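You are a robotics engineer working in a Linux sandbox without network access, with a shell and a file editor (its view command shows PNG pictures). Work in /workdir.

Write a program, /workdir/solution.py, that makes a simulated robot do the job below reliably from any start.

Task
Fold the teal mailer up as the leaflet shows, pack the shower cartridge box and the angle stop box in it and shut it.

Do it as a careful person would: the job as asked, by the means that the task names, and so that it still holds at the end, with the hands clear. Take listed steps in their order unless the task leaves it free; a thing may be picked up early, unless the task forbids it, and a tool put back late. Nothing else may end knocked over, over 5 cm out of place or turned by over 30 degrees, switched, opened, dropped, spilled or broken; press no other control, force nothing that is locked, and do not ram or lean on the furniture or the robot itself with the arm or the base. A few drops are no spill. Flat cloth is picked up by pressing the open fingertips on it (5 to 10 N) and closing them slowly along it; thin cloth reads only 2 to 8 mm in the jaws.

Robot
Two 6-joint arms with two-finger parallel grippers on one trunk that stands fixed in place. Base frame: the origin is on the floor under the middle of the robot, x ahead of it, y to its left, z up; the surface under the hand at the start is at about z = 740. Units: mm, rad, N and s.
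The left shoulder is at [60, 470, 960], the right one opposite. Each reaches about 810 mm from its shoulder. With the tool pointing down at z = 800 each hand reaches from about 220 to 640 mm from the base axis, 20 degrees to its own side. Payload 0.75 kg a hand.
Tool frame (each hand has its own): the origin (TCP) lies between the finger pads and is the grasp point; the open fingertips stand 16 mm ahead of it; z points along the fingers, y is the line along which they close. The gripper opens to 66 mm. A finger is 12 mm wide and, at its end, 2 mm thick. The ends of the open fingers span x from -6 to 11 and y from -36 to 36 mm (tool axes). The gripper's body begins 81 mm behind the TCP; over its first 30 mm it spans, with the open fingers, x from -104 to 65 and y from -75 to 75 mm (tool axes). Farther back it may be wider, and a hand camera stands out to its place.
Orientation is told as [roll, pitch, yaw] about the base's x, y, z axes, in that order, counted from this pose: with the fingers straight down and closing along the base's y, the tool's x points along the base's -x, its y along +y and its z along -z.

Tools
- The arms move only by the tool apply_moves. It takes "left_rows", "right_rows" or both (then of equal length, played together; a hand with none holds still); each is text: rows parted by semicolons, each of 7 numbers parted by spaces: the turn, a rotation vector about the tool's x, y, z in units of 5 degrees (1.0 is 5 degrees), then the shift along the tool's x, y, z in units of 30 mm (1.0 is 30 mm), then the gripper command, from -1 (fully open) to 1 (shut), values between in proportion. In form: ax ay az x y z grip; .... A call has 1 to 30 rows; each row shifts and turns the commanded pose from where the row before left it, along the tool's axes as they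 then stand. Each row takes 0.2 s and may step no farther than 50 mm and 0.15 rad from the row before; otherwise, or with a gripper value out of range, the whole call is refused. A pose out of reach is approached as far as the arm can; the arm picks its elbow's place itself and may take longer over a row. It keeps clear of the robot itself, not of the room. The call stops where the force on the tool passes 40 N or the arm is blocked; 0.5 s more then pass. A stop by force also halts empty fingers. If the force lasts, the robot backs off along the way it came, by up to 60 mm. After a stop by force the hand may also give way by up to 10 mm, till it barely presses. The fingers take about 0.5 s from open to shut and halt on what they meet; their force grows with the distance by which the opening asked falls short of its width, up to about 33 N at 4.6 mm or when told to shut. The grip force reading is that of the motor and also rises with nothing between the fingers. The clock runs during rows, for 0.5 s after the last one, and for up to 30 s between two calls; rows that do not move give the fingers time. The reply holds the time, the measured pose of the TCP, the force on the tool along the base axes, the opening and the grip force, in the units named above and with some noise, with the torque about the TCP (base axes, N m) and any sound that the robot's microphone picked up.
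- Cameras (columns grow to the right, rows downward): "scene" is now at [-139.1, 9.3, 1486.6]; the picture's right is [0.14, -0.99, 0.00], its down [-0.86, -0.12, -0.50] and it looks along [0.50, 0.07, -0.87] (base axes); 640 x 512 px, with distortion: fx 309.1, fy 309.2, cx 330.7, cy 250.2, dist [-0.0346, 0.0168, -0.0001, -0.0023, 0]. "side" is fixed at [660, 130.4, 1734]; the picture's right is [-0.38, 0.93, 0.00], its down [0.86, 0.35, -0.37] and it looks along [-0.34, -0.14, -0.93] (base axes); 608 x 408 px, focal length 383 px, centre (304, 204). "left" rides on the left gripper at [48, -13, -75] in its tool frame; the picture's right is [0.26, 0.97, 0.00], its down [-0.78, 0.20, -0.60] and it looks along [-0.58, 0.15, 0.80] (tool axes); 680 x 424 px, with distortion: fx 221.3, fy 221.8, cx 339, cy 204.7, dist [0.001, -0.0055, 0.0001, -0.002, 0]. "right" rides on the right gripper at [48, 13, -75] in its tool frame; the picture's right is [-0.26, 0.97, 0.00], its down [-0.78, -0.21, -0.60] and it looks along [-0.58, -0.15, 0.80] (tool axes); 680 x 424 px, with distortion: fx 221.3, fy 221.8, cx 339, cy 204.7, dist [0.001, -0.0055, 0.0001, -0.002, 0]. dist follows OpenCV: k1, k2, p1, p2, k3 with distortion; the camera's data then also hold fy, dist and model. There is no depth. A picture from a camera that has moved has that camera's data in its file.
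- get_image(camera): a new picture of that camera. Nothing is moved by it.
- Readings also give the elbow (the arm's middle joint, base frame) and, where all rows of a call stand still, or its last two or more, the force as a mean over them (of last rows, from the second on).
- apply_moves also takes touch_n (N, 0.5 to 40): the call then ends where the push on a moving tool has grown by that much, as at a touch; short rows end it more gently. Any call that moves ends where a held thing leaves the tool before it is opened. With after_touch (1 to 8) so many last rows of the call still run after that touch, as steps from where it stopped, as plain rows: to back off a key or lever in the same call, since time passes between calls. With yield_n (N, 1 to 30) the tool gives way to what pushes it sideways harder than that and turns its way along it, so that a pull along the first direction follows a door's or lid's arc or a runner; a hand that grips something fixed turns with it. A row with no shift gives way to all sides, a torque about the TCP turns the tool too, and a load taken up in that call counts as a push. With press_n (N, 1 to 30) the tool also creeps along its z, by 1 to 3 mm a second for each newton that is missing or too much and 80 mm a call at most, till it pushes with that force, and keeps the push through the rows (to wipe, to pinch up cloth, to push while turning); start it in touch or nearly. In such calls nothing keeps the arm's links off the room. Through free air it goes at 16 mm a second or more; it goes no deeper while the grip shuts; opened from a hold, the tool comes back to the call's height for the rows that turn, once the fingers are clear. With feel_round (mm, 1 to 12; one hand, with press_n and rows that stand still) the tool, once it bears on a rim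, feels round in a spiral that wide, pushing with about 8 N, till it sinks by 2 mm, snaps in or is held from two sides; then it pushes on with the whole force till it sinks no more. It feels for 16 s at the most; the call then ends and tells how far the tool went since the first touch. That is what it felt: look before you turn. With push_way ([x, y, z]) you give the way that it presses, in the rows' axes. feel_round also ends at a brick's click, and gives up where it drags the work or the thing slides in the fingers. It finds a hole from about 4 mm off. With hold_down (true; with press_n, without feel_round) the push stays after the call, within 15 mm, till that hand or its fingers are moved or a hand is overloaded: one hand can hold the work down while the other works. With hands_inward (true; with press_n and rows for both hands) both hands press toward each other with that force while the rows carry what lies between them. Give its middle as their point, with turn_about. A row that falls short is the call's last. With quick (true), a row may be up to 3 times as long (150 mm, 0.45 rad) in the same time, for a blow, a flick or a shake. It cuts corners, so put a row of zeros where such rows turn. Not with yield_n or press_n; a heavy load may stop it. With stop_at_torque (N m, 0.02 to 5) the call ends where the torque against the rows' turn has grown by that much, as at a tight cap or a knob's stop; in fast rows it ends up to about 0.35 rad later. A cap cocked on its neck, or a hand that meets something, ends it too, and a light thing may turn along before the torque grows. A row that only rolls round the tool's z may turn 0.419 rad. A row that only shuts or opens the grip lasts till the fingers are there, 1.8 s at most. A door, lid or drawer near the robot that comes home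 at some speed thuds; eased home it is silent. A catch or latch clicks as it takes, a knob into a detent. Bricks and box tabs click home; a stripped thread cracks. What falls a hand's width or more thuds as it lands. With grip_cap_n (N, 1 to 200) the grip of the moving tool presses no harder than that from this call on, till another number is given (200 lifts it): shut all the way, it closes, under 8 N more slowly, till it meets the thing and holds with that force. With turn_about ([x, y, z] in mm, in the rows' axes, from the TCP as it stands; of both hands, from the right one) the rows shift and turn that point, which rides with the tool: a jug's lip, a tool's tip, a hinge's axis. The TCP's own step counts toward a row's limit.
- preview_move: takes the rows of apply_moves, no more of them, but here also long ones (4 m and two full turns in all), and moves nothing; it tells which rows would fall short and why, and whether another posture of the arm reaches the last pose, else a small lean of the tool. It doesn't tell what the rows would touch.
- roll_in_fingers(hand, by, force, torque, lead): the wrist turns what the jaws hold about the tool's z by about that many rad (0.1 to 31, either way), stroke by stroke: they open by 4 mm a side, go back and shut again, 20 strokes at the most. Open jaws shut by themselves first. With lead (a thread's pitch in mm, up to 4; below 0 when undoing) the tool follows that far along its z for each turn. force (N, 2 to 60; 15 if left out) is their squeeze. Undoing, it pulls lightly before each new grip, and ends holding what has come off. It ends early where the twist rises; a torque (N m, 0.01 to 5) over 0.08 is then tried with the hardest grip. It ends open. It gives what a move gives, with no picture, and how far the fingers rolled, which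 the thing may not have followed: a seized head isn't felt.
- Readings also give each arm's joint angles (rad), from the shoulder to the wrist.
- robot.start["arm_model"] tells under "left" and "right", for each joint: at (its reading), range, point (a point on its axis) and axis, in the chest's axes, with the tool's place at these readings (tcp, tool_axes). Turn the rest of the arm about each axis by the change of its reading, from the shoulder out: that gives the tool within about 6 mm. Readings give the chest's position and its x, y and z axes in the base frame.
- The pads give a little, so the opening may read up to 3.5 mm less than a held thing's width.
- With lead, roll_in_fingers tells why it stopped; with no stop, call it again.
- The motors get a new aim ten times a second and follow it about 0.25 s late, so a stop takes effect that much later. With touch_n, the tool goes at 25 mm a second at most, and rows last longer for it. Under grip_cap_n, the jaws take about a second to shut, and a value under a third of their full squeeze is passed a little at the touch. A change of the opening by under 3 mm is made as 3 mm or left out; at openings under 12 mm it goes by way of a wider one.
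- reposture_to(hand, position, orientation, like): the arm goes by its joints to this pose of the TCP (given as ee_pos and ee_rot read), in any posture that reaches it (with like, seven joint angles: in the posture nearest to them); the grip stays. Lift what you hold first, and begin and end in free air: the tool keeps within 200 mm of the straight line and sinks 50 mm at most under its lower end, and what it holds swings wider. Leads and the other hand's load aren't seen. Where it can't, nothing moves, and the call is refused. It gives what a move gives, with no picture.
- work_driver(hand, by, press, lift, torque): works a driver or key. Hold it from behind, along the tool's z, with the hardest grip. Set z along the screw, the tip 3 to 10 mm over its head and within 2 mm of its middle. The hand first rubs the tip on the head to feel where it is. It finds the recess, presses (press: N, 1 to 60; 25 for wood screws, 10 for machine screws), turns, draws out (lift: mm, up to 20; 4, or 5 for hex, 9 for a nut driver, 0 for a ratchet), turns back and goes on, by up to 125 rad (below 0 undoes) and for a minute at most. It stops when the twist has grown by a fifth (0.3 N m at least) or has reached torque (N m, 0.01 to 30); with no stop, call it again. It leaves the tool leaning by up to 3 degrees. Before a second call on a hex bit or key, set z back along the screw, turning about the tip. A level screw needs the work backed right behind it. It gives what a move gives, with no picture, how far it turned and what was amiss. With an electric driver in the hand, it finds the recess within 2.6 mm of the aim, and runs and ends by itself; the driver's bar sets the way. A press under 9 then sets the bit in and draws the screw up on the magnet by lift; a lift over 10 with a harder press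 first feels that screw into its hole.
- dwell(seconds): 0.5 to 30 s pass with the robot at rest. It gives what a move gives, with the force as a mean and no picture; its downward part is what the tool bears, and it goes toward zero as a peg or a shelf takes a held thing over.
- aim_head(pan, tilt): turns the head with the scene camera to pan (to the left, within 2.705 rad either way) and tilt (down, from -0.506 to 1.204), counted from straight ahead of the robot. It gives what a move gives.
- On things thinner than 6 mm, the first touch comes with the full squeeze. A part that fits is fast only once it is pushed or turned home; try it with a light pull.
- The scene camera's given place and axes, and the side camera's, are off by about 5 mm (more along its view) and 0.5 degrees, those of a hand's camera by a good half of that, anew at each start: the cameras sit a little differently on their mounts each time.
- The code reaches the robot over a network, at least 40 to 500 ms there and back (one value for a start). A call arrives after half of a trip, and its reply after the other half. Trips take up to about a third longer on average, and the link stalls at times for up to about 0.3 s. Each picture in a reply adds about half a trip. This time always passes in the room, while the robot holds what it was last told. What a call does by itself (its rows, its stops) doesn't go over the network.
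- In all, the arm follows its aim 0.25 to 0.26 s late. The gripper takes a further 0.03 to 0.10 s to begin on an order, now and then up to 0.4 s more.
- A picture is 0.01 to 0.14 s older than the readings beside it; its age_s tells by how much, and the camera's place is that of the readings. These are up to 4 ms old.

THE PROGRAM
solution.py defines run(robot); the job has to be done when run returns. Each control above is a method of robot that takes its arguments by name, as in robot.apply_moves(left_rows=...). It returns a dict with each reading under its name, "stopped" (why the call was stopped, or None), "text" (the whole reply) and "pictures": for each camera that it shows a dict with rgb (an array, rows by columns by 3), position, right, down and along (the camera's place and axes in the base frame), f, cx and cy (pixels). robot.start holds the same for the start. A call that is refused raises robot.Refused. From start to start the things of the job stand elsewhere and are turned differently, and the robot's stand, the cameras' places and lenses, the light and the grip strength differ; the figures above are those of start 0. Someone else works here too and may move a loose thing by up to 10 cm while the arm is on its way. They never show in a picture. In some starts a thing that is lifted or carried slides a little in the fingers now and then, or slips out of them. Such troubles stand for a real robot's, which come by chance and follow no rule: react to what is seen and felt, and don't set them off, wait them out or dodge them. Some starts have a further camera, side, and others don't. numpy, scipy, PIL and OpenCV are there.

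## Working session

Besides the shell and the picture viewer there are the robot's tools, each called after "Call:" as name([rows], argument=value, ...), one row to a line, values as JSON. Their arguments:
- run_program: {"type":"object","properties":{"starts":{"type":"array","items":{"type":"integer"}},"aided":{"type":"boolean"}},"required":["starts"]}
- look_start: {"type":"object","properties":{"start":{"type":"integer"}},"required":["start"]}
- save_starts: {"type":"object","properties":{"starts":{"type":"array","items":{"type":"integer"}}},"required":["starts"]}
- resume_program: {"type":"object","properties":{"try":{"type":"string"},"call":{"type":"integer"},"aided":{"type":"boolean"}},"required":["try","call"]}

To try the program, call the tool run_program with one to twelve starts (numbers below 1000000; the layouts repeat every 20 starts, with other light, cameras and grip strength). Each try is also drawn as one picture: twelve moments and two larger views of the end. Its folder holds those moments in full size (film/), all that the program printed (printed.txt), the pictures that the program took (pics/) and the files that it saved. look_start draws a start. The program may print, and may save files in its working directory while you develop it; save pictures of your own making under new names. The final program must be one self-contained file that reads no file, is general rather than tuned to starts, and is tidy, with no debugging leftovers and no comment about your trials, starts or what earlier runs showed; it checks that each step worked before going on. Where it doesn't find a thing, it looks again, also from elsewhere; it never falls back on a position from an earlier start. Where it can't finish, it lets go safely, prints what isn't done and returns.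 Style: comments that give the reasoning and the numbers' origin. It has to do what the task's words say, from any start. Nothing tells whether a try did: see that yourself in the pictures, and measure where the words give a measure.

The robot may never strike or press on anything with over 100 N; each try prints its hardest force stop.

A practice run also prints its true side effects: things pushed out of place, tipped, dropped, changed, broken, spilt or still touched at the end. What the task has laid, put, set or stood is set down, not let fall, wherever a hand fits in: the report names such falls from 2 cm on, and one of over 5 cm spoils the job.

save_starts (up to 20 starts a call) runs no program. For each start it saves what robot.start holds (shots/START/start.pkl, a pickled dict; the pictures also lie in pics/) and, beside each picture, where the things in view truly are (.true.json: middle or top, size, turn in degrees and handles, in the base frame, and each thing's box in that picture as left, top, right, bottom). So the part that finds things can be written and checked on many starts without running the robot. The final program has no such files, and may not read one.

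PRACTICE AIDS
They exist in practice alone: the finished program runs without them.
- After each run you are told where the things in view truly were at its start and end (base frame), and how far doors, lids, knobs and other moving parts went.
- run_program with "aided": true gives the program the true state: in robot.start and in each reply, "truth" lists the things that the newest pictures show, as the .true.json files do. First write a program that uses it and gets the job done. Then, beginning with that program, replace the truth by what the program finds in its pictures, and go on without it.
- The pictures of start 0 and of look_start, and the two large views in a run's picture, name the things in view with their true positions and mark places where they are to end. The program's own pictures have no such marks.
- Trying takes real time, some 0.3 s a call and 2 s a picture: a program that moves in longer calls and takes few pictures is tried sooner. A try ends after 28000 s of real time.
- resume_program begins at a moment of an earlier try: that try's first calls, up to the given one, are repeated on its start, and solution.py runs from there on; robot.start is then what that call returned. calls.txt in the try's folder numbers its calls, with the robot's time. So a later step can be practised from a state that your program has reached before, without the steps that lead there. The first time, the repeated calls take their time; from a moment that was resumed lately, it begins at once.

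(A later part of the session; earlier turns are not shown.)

```bash
cd /workdir && cat dev/d_sight.py
```

```text
# ------------------------------------------------------------------ seeing
BLUR = 1.1  # px: the cameras' own softness and the smoothing against their grain
WORKTOP = block((180, 680), (-520, 520), (TABLE, TABLE + 35))


def look_up(image, uv):
    return cv2.remap(image, uv[..., 0].astype(np.float32), uv[..., 1].astype(np.float32), cv2.INTER_LINEAR)


def across(uv, normal, steps):
    return uv[:, None] + normal[:, None] * steps[:, None]


def camera_pose(picture):
    axes = np.array([picture['right'], picture['down'], picture['along']], float).T
    return np.array(picture['position'], float), Rotation.from_matrix(axes).as_matrix()


class View:
    """A picture freed of lens distortion, with its camera's pose."""

    def __init__(self, camera, picture):
        self.camera = camera
        self.given = self.p, self.R = camera_pose(picture)
        self.f, self.c = vec(picture['f'], picture.get('fy', picture['f'])), vec(picture['cx'], picture['cy'])
        K = np.array([[self.f[0], 0, self.c[0]], [0, self.f[1], self.c[1]], [0, 0, 1]])
        dist = np.array(picture.get('dist', np.zeros(5)), float)
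        self.rgb = cv2.undistort(np.ascontiguousarray(picture['rgb'], np.uint8), K, dist)
        self.shape = self.rgb.shape[:2]
        inside = cv2.undistort(np.full(self.shape, 255, np.uint8), K, dist)
        self.usable = (cv2.erode(inside, np.ones((3, 3), np.uint8), borderValue=0) > 250).astype(np.float32)
        self.soft = cv2.GaussianBlur(self.rgb.astype(np.float32), (0, 0), 0.7)
        red, green = self.soft[..., 0], self.soft[..., 1]
        # Green less red, over their sum, is about +0.3 on the card, -0.2 on wood and 0 on the
        # robot. The plain difference places a blurred edge truly; black pixels tell nothing.
        self.teal = green - red
        self.evidence = np.clip((self.teal - 0.08 * (green + red)) / 6, -1, 1) * self.usable

    def local(self, P):
        return (P - self.p) @ self.R

    def pixel(self, P):
        Q = self.local(P)
        return Q[..., :2] / np.maximum(Q[..., 2:], 5) * self.f + self.c

    def rays(self, uv):
        return np.c_[(np.reshape(uv, (-1, 2)) - self.c) / self.f, np.ones(np.size(uv) // 2)] @ self.R.T

    def at_height(self, uv, z):
        rays = self.rays(uv)
        return self.p + rays * (z - self.p[2]) / rays[:, 2:]

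    def cover(self, bodies):
        """Mask of the pixels that these convex bodies cover."""
        mask, near = np.zeros(self.shape, np.uint8), 8
        for corners in bodies:
            Q = self.local(corners)
            behind, ahead = Q[Q[:, 2] < near, None], Q[None, Q[:, 2] >= near]
            if ahead.size:
                cut = behind + (ahead - behind) * (near - behind[..., 2:]) / (ahead - behind)[..., 2:]
                Q = np.r_[ahead[0], cut.reshape(-1, 3)]
                outline = cv2.convexHull(((Q[:, :2] / Q[:, 2:] * self.f + self.c) * 16).astype(np.int32))
                cv2.fillConvexPoly(mask, outline, 1, cv2.LINE_8, 4)
        return mask

    def ignore(self, bodies, margin):
        self.usable[cv2.dilate(self.cover(bodies), np.ones((2 * margin + 1,) * 2, np.uint8)) > 0] = 0
        self.evidence *= self.usable

    def cast(self, uv, R, t):
        """How deep these pixels see into the posed mailer, and whether they see teal."""
        rays = np.float32(self.rays(uv).T)
        depth, teal = np.full(rays.shape[1], np.inf, np.float32), np.zeros(rays.shape[1], np.float32)
        for (planes, faces), Q, p in zip(PLANES, R, t):
            normals = planes[:, :3] @ Q.T
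            slope = np.float32(normals) @ rays + np.float32(1e-9)
            reach = np.float32(planes[:, 3] + normals @ (p - self.p))[:, None] / slope
            entry = np.where(slope < 0, reach, 0)
            near = entry.max(0)
            hit = (near < np.where(slope > 0, reach, depth).min(0)) & (near > 0)
            depth[hit], teal[hit] = near[hit], faces[entry[:, hit].argmax(0)]
        return depth.reshape(uv.shape[:-1]), teal.reshape(uv.shape[:-1])

    def edges(self, R, t):
        """Samples where the posed mailer shows an end of the teal.

        Gives their panels, places, pixels, normals, lengths (px) and the pattern of teal across them.
        """
        panel, P, along = SAMPLES
        P, along = np.einsum('nij,nj->ni', R[panel], P) + t[panel], np.einsum('nij,nj->ni', R[panel], along)
        uv, distance = self.pixel(P), self.local(P)[:, 2]
        d = self.pixel(P + along / 2) - self.pixel(P - along / 2)
        length = np.linalg.norm(d, axis=1) + 1e-9
        normal = d[:, ::-1] * vec(1, -1) / length[:, None]
        depth, teal = self.cast(across(uv, normal, vec(-0.05, 0.05)), R, t)
        keep = np.flatnonzero((teal[:, 0] != teal[:, 1]) & (depth.min(1) > distance - 1.5) & (distance > 20)
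                              & (look_up(self.usable, across(uv, normal, vec(-4, 0, 4))).min(1) > 0.99))
        fine = np.arange(-6, 6, 0.5) + 0.25
        blur = np.exp(-0.5 * ((fine[:, None] - np.arange(-4, 5)) / BLUR) ** 2)
        pattern = self.cast(across(uv[keep], normal[keep], fine), R, t)[1] @ (blur / blur.sum(0))
        clear = np.ptp(pattern, axis=1) > 0.55  # slits and far cut edges are too thin to show
        return *(part[keep[clear]] for part in (panel, P, uv, normal, length)), pattern[clear]

    def edge_offsets(self, uv, normal, pattern, reach):
        """How far along each normal the pattern shows in the picture (nan if not within reach)."""
        if not len(uv):
            return np.zeros(0)
        pattern = pattern - pattern.mean(1, keepdims=True)
        strength = np.linalg.norm(pattern, axis=1, keepdims=True)
        line = across(uv, normal, np.arange(-reach - 5, reach + 6.0))
        seen, usable, evidence = (sliding_window_view(look_up(image, line), 9, 1) for image in (self.teal, self.usable, self.evidence))
        likeness = np.einsum('nsk,nk->ns', seen, pattern) / strength / (3 * seen.std(2) + 1e-3)
        a, b, c = likeness[:, :-2], likeness[:, 1:-1], likeness[:, 2:]
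        # A peak counts if it has the pattern's shape and runs from teal to something else.
        valid = (usable.min(2) > 0.99) & (evidence.max(2) > 0.7) & (seen.min(2) < 0.35 * seen.max(2))
        peak = (b > a) & (b >= c) & (b > 0.8) & valid[:, 1:-1]
        offset = np.where(peak, np.arange(-reach, reach + 1) + (c - a) / np.maximum(4 * b - 2 * a - 2 * c, 1e-6), 1e9)
        offset = offset[np.arange(len(uv)), np.abs(offset).argmin(1)]
        return np.where(offset < 1e8, offset, np.nan)

    def agreement(self, bodies):
        """Teal pixels less other pixels within these bodies' silhouette."""
        mask = self.cover(bodies)
        return cv2.mean(self.evidence, mask)[0] * cv2.countNonZero(mask)


class Sight:
    """A Kalman filter over all that the pictures tell.

    Its state (mm, degrees): per arm six encoder offsets and the hand camera's error on its
    mount; the head camera's error; the mailer's x, y, yaw and its sixteen crease angles.
    """
    FIRST = {'left': 0, 'right': 12, 'scene': 24}
    XY, ANGLES = 30, 32

    def __init__(self, bot):
        self.bot = bot
        # The maker's figures: tips 2 to 6 degrees off, mostly at the wrist; the head camera
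        # 5 mm and 0.5 degrees off, a hand camera a good half of that.
        arm = [1, 0.6, 0.6, 3, 2, 2] + [3] * 3 + [0.3] * 3
        self.x = np.zeros(self.ANGLES + len(PANELS))
        self.P = np.diag(np.r_[arm, arm, [6] * 3, [0.5] * 3, [0.01] * (2 + len(PANELS))] ** 2)
        self.x[self.XY] = 400
        self.mounts, self.fast, self.seen = {}, set(), self.x.copy()
        for arm in bot.arms:
            (p, R), (cp, cR) = arm.read_pose(), camera_pose(bot.reading['pictures'][arm.hand])
            self.mounts[arm.hand] = R.T @ (cp - p), R.T @ cR

    # --- the mailer as now believed
    def centre(self):
        return vec(*self.x[self.XY:self.ANGLES], TABLE)

    def yaw(self):
        return self.x[self.ANGLES]

    def axes(self):
        return rot(EZ, self.yaw()).T

    def point(self, x, y, z):
        return self.centre() + vec(x, y, z) @ self.axes()

    def angle(self, panel):
        return self.x[self.ANGLES + INDEX[panel]]

    def panels(self, x=None):
        x = self.x if x is None else x
        return place_panels(x[self.XY], x[self.XY + 1], x[self.ANGLES:])

    def bodies(self, x=None):
        return [corners @ R.T + t for corners, R, t in zip(CORNERS, *self.panels(x)[:2])]

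    def posed(self, panel, point, angles):
        """Where a point of the blank would be at these crease angles, and its panel's rotation."""
        x = self.x.copy()
        for name, angle in angles.items():
            x[self.ANGLES + INDEX[name]] = angle
        R, t = (part[INDEX[panel]] for part in self.panels(x)[:2])
        return R @ point + t, R

    def reset(self, i, value, spread):
        self.P[i, :] = self.P[:, i] = 0
        self.x[i], self.P[i, i] = value, spread ** 2

    def expect(self, panel, angle, spread):
        self.reset(self.ANGLES + INDEX[panel], angle, spread)

    def expect_place(self, p, yaw, mm, degrees):
        self.reset(self.XY, p[0], mm)
        self.reset(self.XY + 1, p[1], mm)
        self.expect('floor', yaw, degrees)

    def settle(self, angles):
        """These creases are held by the fold from now on."""
        for panel, angle in angles.items():
            self.expect(panel, angle, 0.5)
        self.fast |= set(angles)

    def loosen(self):
        """Any step may shift the mailer a little; folded creases sag, flat ones take a slight set."""
        creases = [0 if name in self.fast else 4 if self.angle(name) > 15 else 1 for name in list(PANELS)[1:]]
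        i = np.arange(self.XY, len(self.x))
        self.P[i, i] += vec(6, 6, 2.5, *creases) ** 2

    # --- pictures
    def view(self, camera):
        view = View(camera, self.bot.picture(camera))
        if camera != 'scene':
            shift, turn = self.mounts[camera]
            tool = view.R @ turn.T
            view.joints = self.bot.arm(camera).read_joints((view.p - tool @ shift, tool))
        self.aim(view, self.x)
        view.ignore([DECK], 3)
        for arm in self.bot.arms:
            view.ignore(*((arm.fingers(), 8) if arm.hand == camera else (arm.fingers() + arm.links(), 3)))
        return view

    def aim(self, view, x):
        """Pose the view's camera for state x; returns how its shift and turn (rad) follow x."""
        i, B = self.FIRST[view.camera], np.zeros((6, len(x)))
        if view.camera == 'scene':
            tool, (p, R) = np.eye(3), view.given
        else:
            tcp, tool, axes, points = self.bot.arm(view.camera).kin.forward(view.joints + np.radians(x[i:i + 6]))
            shift, turn = self.mounts[view.camera]
            p, R = tcp + tool @ shift, tool @ turn
            B[:, i:i + 6] = np.radians(np.r_[np.cross(axes, p - points).T, axes.T])
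            i += 6
        view.p, view.R = p + tool @ x[i:i + 3], expm(tool @ np.radians(x[i + 3:i + 6])) @ R
        B[:3, i:i + 3], B[3:, i + 3:i + 6] = tool, np.radians(tool)
        return B

    def match(self, view, x, reach):
        """Offsets (px) from the model's edges to the picture's, how they follow x, and their weights."""
        B = self.aim(view, x)
        R, t, axes, points = self.panels(x)
        panel, P, uv, normal, length, pattern = view.edges(R, t)
        C, n = view.local(P), normal * view.f
        pull = np.c_[n, -(n * C[:, :2]).sum(1) / C[:, 2]] / C[:, 2:] @ view.R.T
        J = -np.c_[pull, np.cross(P - view.p, pull)] @ B
        J[:, self.XY:self.ANGLES] = pull[:, :2]
        J[:, self.ANGLES:] = np.radians(np.einsum('nj,nkj->nk', pull, np.cross(axes, P[:, None] - points))) * CARRIED[panel]
        # Neighbouring samples err alike, so 20 px of edge count as one.
        return view.edge_offsets(uv, normal, pattern, reach), J, np.minimum(length, 6) / 20, uv, panel

    def fit(self, views, x):
        """Robust Gauss-Newton from x, with a shrinking search; returns state, information, hits and their share."""
        prior = np.linalg.inv(self.P)
        for reach in (30, 20, 12, 8, 5, 4, 3, 3):
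            offset, J, worth = (np.concatenate(part) for part in list(zip(*(self.match(view, x, reach) for view in views)))[:3])
            share, found = worth[np.abs(offset) < 1.5].sum() / max(worth.sum(), 1e-6), np.isfinite(offset)
            offset, J, worth = offset[found], J[found], worth[found]
            step, scale = np.zeros(len(x)), max(reach / 4, 1)
            for _ in range(4):
                weight = worth / (1 + ((offset - J @ step) / scale) ** 2) ** 2 / scale ** 2
                information = J.T @ (J * weight[:, None]) + prior
                step = np.linalg.solve(information, J.T @ (weight * offset) + prior @ (self.x - x))
            x = x + step
        return x, information, int((np.abs(offset) < 1.5).sum()), share

    def accept(self, views, x, information, hits, share, least):
        """Take a fit in, if it explains enough of the edges."""
        self.bot.debug_fit(views, x, hits, share)  # DEV
        good = share >= least and hits >= 40 * len(views)
        if good:
            P = np.linalg.inv(information)
            self.x, self.P, self.seen = x, (P + P.T) / 2, x.copy()
            for arm in self.bot.arms:
                i = self.FIRST[arm.hand]
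                arm.offsets = np.radians(x[i:i + 6])
        for view in views:
            self.aim(view, self.x)
        return good

    def confirms(self, view):
        """Whether the picture shows the mailer just where it is believed to be."""
        offset, _, worth = self.match(view, self.x, 3)[:3]
        return worth[np.abs(offset) < 1.5].sum() > 0.75 * worth.sum()

    def calibrate(self, camera):
        """Fit one picture of a camera whose pose is still in doubt, from several guesses at it."""
        views, spread, random = [self.view(camera)], np.linalg.cholesky(self.P), np.random.default_rng(0)
        fits = []
        for i in range(12):
            fits.append(self.fit(views, self.x + spread @ random.normal(size=len(self.x)) * (i > 0)))
            if fits[-1][3] > 0.9:
                break
        return self.accept(views, *max(fits, key=lambda f: f[2] * f[3] - (f[0] - self.x) @ np.linalg.solve(self.P, f[0] - self.x)), 0.7)

    def search(self, view, yaws):
        """Slide the mailer's silhouette over the head camera's picture, at each of these yaws."""
        best, evidence = (-np.inf,), np.pad(view.evidence * view.cover([WORKTOP, WORKTOP + 170 * EZ]), 100)
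        for yaw in yaws:
            x = self.x.copy()
            x[self.ANGLES] = yaw
            mask = view.cover(self.bodies(x))
            left, top, width, height = cv2.boundingRect(mask)
            shape = np.pad(mask[top:top + height, left:left + width], 5)
            # Teal inside counts for it, teal in a band around it against it.
            template = np.float32(2.0 * shape - cv2.dilate(shape, np.ones((11, 11), np.uint8)))
            _, score, _, place = cv2.minMaxLoc(cv2.matchTemplate(evidence, template, cv2.TM_CCORR))
            best = max(best, (score, yaw, *(vec(*place) - 95 - (left, top))))
        hub = self.point(*HUB)
        shift = view.at_height(view.pixel(hub) + best[2:], TABLE)[0] - hub
        self.expect_place(self.centre() + shift, best[1], 15, 5)

    def scan(self, views, x):
        """Swing each loose crease through its range; keep what fits the silhouettes clearly better."""
        for view in views:
            self.aim(view, x)

        def score(i, angle):
            bodies = self.bodies(np.r_[x[:i], angle, x[i + 1:]])
            return sum(view.agreement(bodies) for view in views) - 1.5 * abs(angle - x[i])

        changed = False
        for name in list(PANELS)[1:]:
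            i = self.ANGLES + INDEX[name]
            if name not in self.fast:
                best, angle = max((score(i, angle), angle) for angle in range(0, 110, 6))
                if best > score(i, x[i]) + 60:
                    x[i], changed = angle, True
                    self.expect(name, angle, 10)
        return changed

    def fits(self, views):
        """A fit from the present belief, and further ones as long as the silhouettes call for other angles."""
        found = [self.fit(views, self.x)]
        while len(views) > 1 and len(found) < 4:
            x = found[-1][0].copy()
            if not self.scan(views, x):
                break
            found.append(self.fit(views, x))
        return found

    def find(self, views, least, anywhere=False):
        """Bring the mailer's state up to date from these views, the head camera's first.

        The last step may have worked or not, and it may have pushed the mailer away: the best fit decides.
        """
        expected, fits = (self.x, self.P), []
        stepped = [name for name in list(PANELS)[1:] if name not in self.fast
                   and abs((self.x - self.seen)[self.ANGLES + INDEX[name]]) > 5]
        for searching in (anywhere, True):
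            for undone in ([], stepped)[:1 + bool(stepped)]:
                self.x, self.P = expected[0].copy(), expected[1].copy()
                for name in undone:
                    self.expect(name, self.seen[self.ANGLES + INDEX[name]], 10)
                yaws = self.yaw() + (np.arange(0, 360, 4) if anywhere else np.arange(-88, 89, 4))
                for _ in range(2 * searching):
                    self.search(views[0], yaws)
                fits += self.fits(views)
                best = max(fits, key=lambda fit: fit[2] * fit[3])
                if best[3] > 0.9:
                    break
            if best[3] > max(least, 0.72):
                break
        self.x, self.P = expected
        return self.accept(views, *best, least)


class Box:
    """A thing to pack: a cuboid that its colour tells from the wood."""
    WAYS = np.array([heading(a)[:2] for a in range(0, 360, 12)]).T

    def __init__(self, name, size, tint):
        """tint: weights for red, green and blue whose sum is above zero on this box alone."""
        self.name, self.size, self.tint = name, vec(*size), vec(*tint)
        self.p = self.R = None

    def corners(self, p, R):
        return p + block(*[(-0.5, 0.5)] * 3) * self.size @ R.T

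    def patches(self, view, zone):
        """Pixels of the largest patches of its colour that show within a convex zone."""
        mask = cv2.medianBlur(np.uint8(view.soft @ self.tint * view.usable > 12) & view.cover([zone]), 3)
        # The label may cut a patch in two, 12 mm apart.
        gap = int(12 * view.f[0] / max(view.p[2] - zone[:, 2].mean(), 120)) + 1
        labels = cv2.connectedComponents(cv2.dilate(mask, np.ones((gap, gap), np.uint8)))[1] * mask
        areas = np.bincount(labels.ravel())[1:]
        return [np.argwhere(labels == i + 1)[:, ::-1] for i in np.argsort(-areas)[:3] if areas[i] > 20]

    def fit(self, view, patch, pose, guess):
        """Match how far the patch and the cuboid reach in thirty directions; gives the misfit, place and axes."""
        seen = (patch @ self.WAYS).max(0) + 0.5
        scale = 1.5 + view.f[0] / view.local(pose(guess)[0])[2]  # px: the blur, and 1 mm for the rounded corners

        def misfit(x):
            return (seen - (view.pixel(self.corners(*pose(x))) @ self.WAYS).max(0)) / scale

        # Parts may be hidden, so in the end it counts for little where the patch falls short.
        rough = least_squares(misfit, guess, max_nfev=20)
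        fine = least_squares(lambda x: np.maximum(misfit(x), np.tanh(misfit(x))), rough.x, max_nfev=20)
        return np.mean(fine.fun ** 2), *pose(fine.x)

    def find(self, view):
        """Look for it lying on the table. The head camera places it within 30 mm, a hand's within 2."""
        def pose(x):
            return vec(*x[:2], TABLE + self.size[2] / 2), rot(EZ, x[2])

        return self.take([self.fit(view, patch, pose, vec(*view.at_height(patch.mean(0), TABLE + self.size[2])[0, :2], yaw))
                          for patch in self.patches(view, WORKTOP) for yaw in range(0, 180, 45)])

    def find_held(self, view, p, R):
        """Look for it between the jaws, where it can only have slid along the pads or swung between them."""
        def pose(x):
            return self.p + R @ vec(x[0], 0, x[1]), rot(R[:, 1], x[2]) @ self.R

        patches = self.patches(view, p + block((-70, 40), (-30, 30), (-10, 70)) @ R.T)[:1]
        return self.take([self.fit(view, patch, pose, vec(0, 0, swing)) for patch in patches for swing in (0, -20, 20)])

    def lies_within(self, views, space):
        """Whether two cameras or more see it, and none sees it stick out of this convex space."""
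        middle = space.mean(0)
        inside = [view.cover([space])[patch[:, 1], patch[:, 0]].mean()
                  for view in views for patch in self.patches(view, middle + (space - middle) * vec(1.6, 1.6, 3))[:1]]
        self.inside = inside  # DEV
        return len(inside) > 1 and min(inside) > 0.95

    def take(self, fits):
        misfit, p, R = min(fits, key=lambda fit: fit[0], default=(np.inf, None, None))
        self.misfit = misfit  # DEV
        if misfit < 0.7:
            self.p, self.R = p, R
        return misfit < 0.7
```

```bash
cd /workdir; cat dry.py; cat dryall.sh
```

```text
"""dry.py START [-v]: runs solution.py on an ideal robot; reports reach and clearances"""
import sys,os,io,contextlib,traceback,base64
sys.path.insert(0,'/workdir')
from tools import *
os.makedirs('/tmp/dry',exist_ok=True);os.chdir('/workdir')
sn=int(sys.argv[1]);st=start(sn);st['truth']=list(truth(sn).values())
G={'DRY':True};exec(compile(open('solution.py').read(),'solution.py','exec'),G);os.chdir('/tmp/dry')
if os.path.exists('state.pkl'): os.remove('state.pkl')
from scipy.spatial.transform import Rotation as Rot
R0=np.diag([-1.,1,-1])
def hull(w):
    o=[]
    for s in(-1,1):
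        for z,r in((12,3),(2,5),(-12,8),(-28,11),(-46,14),(-66,16)): o.append((3,s*(w/2+r),z,r))
    for y in(-57,-28,0,28,57): o.append((0,y,-98,20))
    o+=[(-45,0,-112,22),(-80,0,-112,26),(35,0,-88,14),(48,0,-80,18),(0,0,-130,32),(0,0,-165,30),(0,0,-200,34)]
    return np.array(o,float)
def paneldist(c,R,t,poly):
    q=(c-t)@R;P=np.array(poly,np.float32)
    d=np.array([-cv2.pointPolygonTest(P,(float(a),float(b)),True) for a,b in q[:,:2]]).clip(0)
    return np.hypot(d,(np.abs(q[:,2]-1.5)-1.5).clip(0))
def find(self,views,least,anywhere=False):
    if anywhere: m=self.bot.T['teal mailer'];self.expect_place(m['centre'],m['yaw'],1,1)
    return True
def bfind(self,view):
    self.misfit=0
    if self.p is None: t=truth(sn)[self.name];self.p,self.R=np.array(t['centre']),G['rot'](G['EZ'],t['yaw'])
    return True
G['Sight'].find=find;G['Sight'].view=lambda s,c:s.bot.picture(c);G['Sight'].calibrate=lambda s,c:True
G['Box'].find=bfind;G['Box'].find_held=lambda *a:True;G['Box'].lies_within=lambda s,v,sp:np.linalg.norm(s.p-sp.mean(0))<70
_sd=G['Job'].set_down
def sd(s,arm,spot):
    b=arm.load;_sd(s,arm,spot);b.p=spot+b.size[2]/2*G['EZ'];b.R=G['frame'](G['EZ'],arm.R[:,1])
G['Job'].set_down=sd
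LOW=np.full((80,120),200.)
def stamp(p,R,w):
    F=[(G['FINGER']+G['EY']*w/2)*G['vec'](1,k,1) for k in(1,-1)]
    for b in F+G['BODY']:
        c=p+b@R.T
        if c[:,2].min()<790:
            c=(c[:,None,None]+(c[None,:,None]-c[:,None,None])*np.linspace(0,1,14)[:,None]).reshape(-1,3)
            np.minimum.at(LOW,((c[:,0]/10).astype(int).clip(0,79),(c[:,1]/10+60).astype(int).clip(0,119)),c[:,2]-740)
class Mock:
    class Refused(Exception): pass
    def __init__(s):
        s.start=st;s.r={k:v for k,v in st.items() if k not in('pictures','truth')};s.a={};s.n=0;d=None
        if 'SNAP' in G:
            d=pickle.loads(base64.b64decode(G['SNAP']));s.r=dict(d['bot']['reading']);s.start=s.r;s.n=d['n']
        for i,h in enumerate(('left','right')):
            s.a[h]=dict(p=np.array(s.r[h+'_ee_pos']),R=Rot.from_euler('xyz',s.r[h+'_ee_rot']).as_matrix()@R0,w=s.r[h+'_opening'],k=G['Kinematics'](st,h),q=np.array(s.r[h+'_joint angles'])[G['JOINTS']])
            if d: s.a[h].update(p=d['parts'][i]['sent'][0],R=d['parts'][i]['sent'][1])
            s.a[h]['qm']=s.a[h]['q'].copy()
    def apply_moves(s,**k):
        s.n+=1
        rows={h:[list(map(float,r.split())) for r in k[h+'_rows'].split(';')] for h in s.a if h+'_rows' in k}
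        n=len(next(iter(rows.values())));worst={};PR,Pt,_,_=s.bot.sight.panels()
        flying=any(f.name=='fly' for f in traceback.extract_stack()) and not s.bot.S.get('held')
        def note(k,v): worst[k]=min(worst.get(k,1e9),v)
        for i in range(n):
            C={}
            for h,a in s.a.items():
                arm=s.bot.arm(h)
                if h in rows:
                    r=np.array(rows[h][i])
                    if np.linalg.norm(r[:3])*np.radians(5)>.15 or np.linalg.norm(r[3:6])*30>50: print('REFUSED',s.n,r,file=sys.stderr)
                    a['p']=a['p']+a['R']@r[3:6]*30;a['R']=a['R']@G['expm'](np.radians(r[:3]*5));a['w']=max(33*(1-r[6]),s.bot.S.get('w',0))
                    q,e=a['k'].inverse(a['p'],a['R'],a['q'])
                    a['q']=q;q=q-arm.lag[:,0];a['qm']=np.clip(a['qm'],q-arm.lag[:,1],q+arm.lag[:,1])
                    if i==n-1 and arm.force.any(): a['qm']=arm.q.copy()
                a['m']=a['k'].forward(a['qm'])[:2]
                p,R,_,pt=a['k'].forward(a['qm']+arm.offsets);H=hull(a['w'])
                low=min((p+R@[0,y*a['w']/2,16])[2] for y in(-1,1));p=p+[0,0,max(0,740-low)]
                c=p+H[:,:3]@R.T
                link=np.array([pt[2]+(pt[4]-pt[2])*t for t in np.linspace(0,.9,7)])
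                C[h]=(np.r_[c,link],np.r_[H[:,3],[35]*7])
                if h in rows:
                    if '-m' in sys.argv and not any(f.name in('pick','put_in','put_aside') for f in traceback.extract_stack()): stamp(p,R,a['w'])
                    c,r=C[h];big=r>15
                    note(h+' table',(c[big,2]-r[big]-740).min()+6)
                    note(h+' deck',(np.hypot(np.maximum(c[:,0]-172,0),np.maximum(c[:,2]-835,0))-r).min())
                    note(h+' leaflet',(600+np.maximum(c[:,2]-740,0)*.3-c[:,0]-r).min())
                    note(h+' wrist',abs(np.degrees(a['q'][4])))
                    for nm,Q,t in zip(G['PANELS'],PR,Pt): note(h+' '+nm,(paneldist(c[big],Q,t,G['PANELS'][nm][3])-r[big]).min()+6)
                    if flying:
                        for nm,Q,t in zip(G['PANELS'],PR,Pt): note(h+' finger in flight '+nm,(paneldist(c[~big],Q,t,G['PANELS'][nm][3])-r[~big]).min()+13)
            note('hands',(np.linalg.norm(C['left'][0][:,None]-C['right'][0],axis=2)-C['left'][1][:,None]-C['right'][1]).min())
        bad={k:int(v) for k,v in worst.items() if v<12}
        if bad: print('   ** CLOSE',s.n,[f.name+':%d'%f.lineno for f in traceback.extract_stack() if f.filename=='solution.py' and f.name not in('run','call','play','fly','follow','go')][-2:],bad,file=sys.stderr)
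        s.r=dict(s.r,text='',stopped=None)
        for h,a in s.a.items():
            q=np.zeros(7);q[G['JOINTS']]=a['qm']
            s.r.update({h+'_ee_pos':a['m'][0],h+'_ee_rot':Rot.from_matrix(a['m'][1]@R0).as_euler('xyz'),h+'_opening':a['w'],h+'_joint angles':q})
        return s.r
    def dwell(s,**k): s.n+=1;return s.r
    def aim_head(s,**k): s.n+=1;return s.r
    def get_image(s,camera): s.n+=1;return dict(pictures={camera:st['pictures'].get(camera)})
out=io.StringIO()
try:
    with contextlib.redirect_stdout(out if '-v' not in sys.argv else sys.stdout): G['run'](Mock())
    print('dry ok',[l[:150] for l in out.getvalue().split('\n') if l.startswith(('TROUBLE','END')) or 'cannot' in l or 'whip' in l or 'clearly' in l])
except Exception: print(out.getvalue()[-400:]);print(traceback.format_exc()[-900:])
if '-m' in sys.argv: np.save('/tmp/low%d.npy'%sn,LOW)
#!/bin/bash
cd /workdir; printf '%s\n' "$@" | OMP_NUM_THREADS=1 xargs -P 2 -I{} sh -c 'python3 dry.py {} -m > /tmp/dry_{}.txt 2>&1'
for r in "$@"; do echo "--- $r"; grep -E "deck|leaflet|hands|table|wrist|dry ok|Error|REFUSED|line" /tmp/dry_$r.txt | cut -c1-200; done
```

```bash
cd /workdir && for s in 211 213 208; do echo "--- $s"; grep -A1 -E "steady" runs/057_start$s/log.txt | cut -c1-150 | grep -v '^--' | head -24; done
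```

```text
--- 211
>> #445 steady l[-83.9  -6.   50.2] e[ 0.1 -1.  -3.8] F[ 4  3 14] w57.0 rl=95 il=84 wl=-1 lid=-1 M=(352 -1 742 y-96 t0)
#445 steady l[-83.9  -6.   50.2] e[ 0.1 -1.  -3.8] F[ 4  3 14] w57.0 rl=95 il=84 wl=-1 lid=-1 M=(352 -1 742 y-96 t0)
>> #450 gripped r[114.   50.6 119.2] e[ 1.1 -1.3 -0.8] F[-4  3 -1] w1.8 ol=90 lid=0 M=(352 -1 741 y-96 t0)
>> #468 steady r[83.8 -4.4 52.4] e[-0.2  0.6 -1.6] F[-3  1 15] w56.2 front=90 or=89 ir=88 rr=92 M=(353 0 742 y-95 t0)
#468 steady r[83.8 -4.4 52.4] e[-0.2  0.6 -1.6] F[-3  1 15] w56.2 front=90 or=89 ir=88 rr=92 M=(353 0 742 y-95 t0)
>> #473 gripped l[-112.6   52.4  119.1] e[ 0.4 -1.1 -0.9] F[1 2 0] w1.8 back=90 or=90 ir=84 rr=95
>> #489 steady r[88.9 -3.9 54.7] e[-1.1  1.1  0.7] F[-2  2 17] w56.0 lid=-2
#489 steady r[88.9 -3.9 54.7] e[-1.1  1.1  0.7] F[-2  2 17] w56.0 lid=-2
>> #495 gripped l[-61.7  59.1 179.6] e[0.3 0.9 0.9] F[2 5 0] w1.8 
>> #511 steady r[90.8 -5.1 54.7] e[ 0.8 -0.1  0.7] F[ 3 -2 22] w56.2 lid=0 fer=90 ber=90 M=(356 -2 741 y-96 t0)
#511 steady r[90.8 -5.1 54.7] e[ 0.8 -0.1  0.7] F[ 3 -2 22] w56.2 lid=0 fer=90 ber=90 M=(356 -2 741 y-96 t0)
>> #518 lid 20 l[-23.3  27.7 130.4] e[ 0.7  0.4 -2. ] F[3 8 0] back=92 lid=18 M=(356 -2 742 y-96 t0)
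>> #534 steady r[90.9 -4.  54.1] e[0.9 1.  0.1] F[ 1  0 24] w56.0 fer=90 ir=85 rr=94 ber=90
#534 steady r[90.9 -4.  54.1] e[0.9 1.  0.1] F[ 1  0 24] w56.0 fer=90 ir=85 rr=94 ber=90
>> #540 steer [52.  55.9] l[-24. -26.  95.] e[ 0.3 -2.8 -4.9] F[5 6 0] w61.8 lid=57
>> #567 steady r[92.3 -5.6 52.9] e[ 2.3 -0.6 -1.1] F[ 2 -3 24] w56.0 fer=90 ber=90
#567 steady r[92.3 -5.6 52.9] e[ 2.3 -0.6 -1.1] F[ 2 -3 24] w56.0 fer=90 ber=90
>> #572 lid 76 l[-24.1 -29.   74.5] e[-0.1 -0.2 -0.9] F[0 1 4] lid=77 front=89 tuck=99
--- 213
>> #529 steady l[-81.1  -7.6  50.8] e[ 2.9 -2.6 -3.2] F[ 2  3 19] w57.2 lid=-2 wl=4 rl=95 il=84 M=(339 -1 741 y-99 t0)
#529 steady l[-81.1  -7.6  50.8] e[ 2.9 -2.6 -3.2] F[ 2  3 19] w57.2 lid=-2 wl=4 rl=95 il=84 M=(339 -1 741 y-99 t0)
>> #532 gripped r[113.6  50.6 117.2] e[ 0.8 -0.9 -2.9] F[ 3 -2  3] w1.7 wl=5 ol=90
>> #547 steady r[83.9 -5.6 53.3] e[-0.1 -0.6 -0.7] F[ 0 -1 18] w56.0 wr=91 ber=90 rr=92 fer=90 ir=87 front=90
#547 steady r[83.9 -5.6 53.3] e[-0.1 -0.6 -0.7] F[ 0 -1 18] w56.0 wr=91 ber=90 rr=92 fer=90 ir=87 front=90
>> #551 gripped l[-112.9   51.6  119.6] e[-0.1 -0.2 -0.5] F[3 5 0] w1.7 lid=-3 wl=6 ber=89 rr=95 fer=89 ir=84
>> #569 steady r[94.  -5.  48.4] e[ 4.  -0.  -5.6] F[ 0  2 14] w55.9 rr=94 ir=85
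#569 steady r[94.  -5.  48.4] e[ 4.  -0.  -5.6] F[ 0  2 14] w55.9 rr=94 ir=85
>> #574 gripped l[-61.8  60.6 177.4] e[ 0.2  0.4 -1.2] F[-2 -6  1] w1.7 tuck=-6 lid=-2 M=(336 -1 742 y-96 t0)
>> #588 steady r[92.7 -6.2 49.8] e[ 2.7 -1.2 -4.2] F[ 2 -2 20] w55.9 
#588 steady r[92.7 -6.2 49.8] e[ 2.7 -1.2 -4.2] F[ 2 -2 20] w55.9 
>> #592 lid 23 l[-24.7  23.1 127.2] e[-0.7 -1.  -4.1] F[ 5  9 -1] lid=21 back=92 ber=90 fer=90 M=(357 -1 741 y-96 t0)
>> #610 steady r[89.8 -4.7 51.4] e[-0.2  0.3 -2.6] F[-2  0 19] w56.0 or=89 M=(357 -1 742 y-96 t0)
#610 steady r[89.8 -4.7 51.4] e[-0.2  0.3 -2.6] F[-2  0 19] w56.0 or=89 M=(357 -1 742 y-96 t0)
>> #613 steer [52.  46.7] l[-26.5 -25.   97.2] e[-2.1 -1.8 -5.1] F[ 6  7 -1] w63.1 tuck=43 lid=56 M=(358 -1 741 y-96 t0)
>> #648 steady r[90.5 -6.6 51.8] e[ 0.5 -1.6 -2.2] F[-1  0 19] w56.0 
#648 steady r[90.5 -6.6 51.8] e[ 0.5 -1.6 -2.2] F[-1  0 19] w56.0 
>> #651 steer [52.  49.3] l[-25.4 -23.5  98.5] e[-1.1 -0.3 -3. ] F[ 5  6 -1] w62.9 lid=54 ber=90 fer=90
>> #687 steady r[92.7 -9.7 48.1] e[ 2.7 -4.7 -5.9] F[ 0 -1 18] w55.7 ber=90 fer=90
#687 steady r[92.7 -9.7 48.1] e[ 2.7 -4.7 -5.9] F[ 0 -1 18] w55.7 ber=90 fer=90
>> #691 steer [52.  49.8] l[-27.  -23.2  98.6] e[-2.6  0.1 -2.8] F[4 7 0] w63.1 lid=54
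--- 208
>> #408 steady l[-83.5  -6.8  51.6] e[ 0.5 -1.8 -2.4] F[ 3  1 17] w56.7 rl=95 il=84 wl=-1 M=(355 0 742 y-91 t0)
#408 steady l[-83.5  -6.8  51.6] e[ 0.5 -1.8 -2.4] F[ 3  1 17] w56.7 rl=95 il=84 wl=-1 M=(355 0 742 y-91 t0)
>> #411 gripped r[113.3  53.9 120.1] e[ 0.3 -0.5  0.1] F[ 4 -2  3] w1.9 ol=90 M=(355 0 741 y-91 t0)
>> #427 steady r[85.1 -5.8 52.5] e[ 1.1 -0.8 -1.5] F[-3  3 13] w55.5 or=89 rr=91 ir=88 wr=92 M=(354 1 742 y-91 t0)
#427 steady r[85.1 -5.8 52.5] e[ 1.1 -0.8 -1.5] F[-3  3 13] w55.5 or=89 rr=91 ir=88 wr=92 M=(354 1 742 y-91 t0)
>> #430 gripped l[-113.8   55.7  119.5] e[-0.8  1.  -0.4] F[-1  1  8] w1.9 rr=95 ir=84 wl=-2 lid=-3 M=(354 1 741 y-91 t0)
>> #445 steady r[91.9 -5.4 52.6] e[ 1.9 -0.4 -1.4] F[-1  1 17] w56.1 
#445 steady r[91.9 -5.4 52.6] e[ 1.9 -0.4 -1.4] F[-1  1 17] w56.1 
>> #450 gripped l[-61.7  57.3 178.6] e[ 0.3 -0.1 -0.3] F[ 0 -3  0] w1.9 or=89 rr=94 ir=85 lid=-2 tuck=0
>> #468 steady r[88.2 -6.4 53.6] e[-1.8 -1.4 -0.4] F[-2  0 22] w56.1 rr=95 ir=84 M=(357 -1 742 y-92 t0)
#468 steady r[88.2 -6.4 53.6] e[-1.8 -1.4 -0.4] F[-2  0 22] w56.1 rr=95 ir=84 M=(357 -1 742 y-92 t0)
>> #473 lid 20 l[-26.6  31.6 132.2] e[-2.6  3.7 -0.4] F[ 6 10  0] or=89 wr=93 back=92 lid=13 M=(354 -1 742 y-91 t0)
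>> #493 steady r[91.5 -3.3 54. ] e[ 1.5  1.7 -0. ] F[ 1  1 21] w56.1 ber=90 fer=90 lid=45 M=(344 -3 741 y-84 t0)
#493 steady r[91.5 -3.3 54. ] e[ 1.5  1.7 -0. ] F[ 1  1 21] w56.1 ber=90 fer=90 lid=45 M=(344 -3 741 y-84 t0)
>> #496 steer [52.  55.7] l[-26.4 -24.3  97.1] e[-2.1 -1.4 -3.1] F[ 6  5 -1] w62.0 fer=89 lid=55 tuck=51
>> #522 steady r[90.1 -5.4 53.8] e[ 0.1 -0.4 -0.2] F[ 0  0 24] w56.1 ir=85 wr=93 back=90 front=89 lid=45 tuck=66
#522 steady r[90.1 -5.4 53.8] e[ 0.1 -0.4 -0.2] F[ 0  0 24] w56.1 ir=85 wr=93 back=90 front=89 lid=45 tuck=66
>> #527 lid 72 l[-25.6 -26.7  77.4] e[-1.6  0.2 -3.6] F[2 0 4] ir=84 wr=94 lid=73
>> #544 steady r[91.8 -6.6 53.6] e[ 1.8 -1.6 -0.4] F[ 0 -2 23] w55.8 ber=90 rr=94 ir=85 back=91 fer=90
#544 steady r[91.8 -6.6 53.6] e[ 1.8 -1.6 -0.4] F[ 0 -2 23] w55.8 ber=90 rr=94 ir=85 back=91 fer=90
>> #548 lid 64 l[-24.8 -22.9  87.8] e[-0.8 -0.5 -3.8] F[1 1 2] lid=66
>> #565 steady r[90.9 -5.5 53.8] e[ 0.9 -0.5 -0.2] F[ 0 -3 24] w56.1 
#565 steady r[90.9 -5.5 53.8] e[ 0.9 -0.5 -0.2] F[ 0 -3 24] w56.1 
>> #569 lid 64 l[-24.2 -23.4  88. ] e[-0.2 -1.3 -4.2] F[1 2 3] lid=66
```

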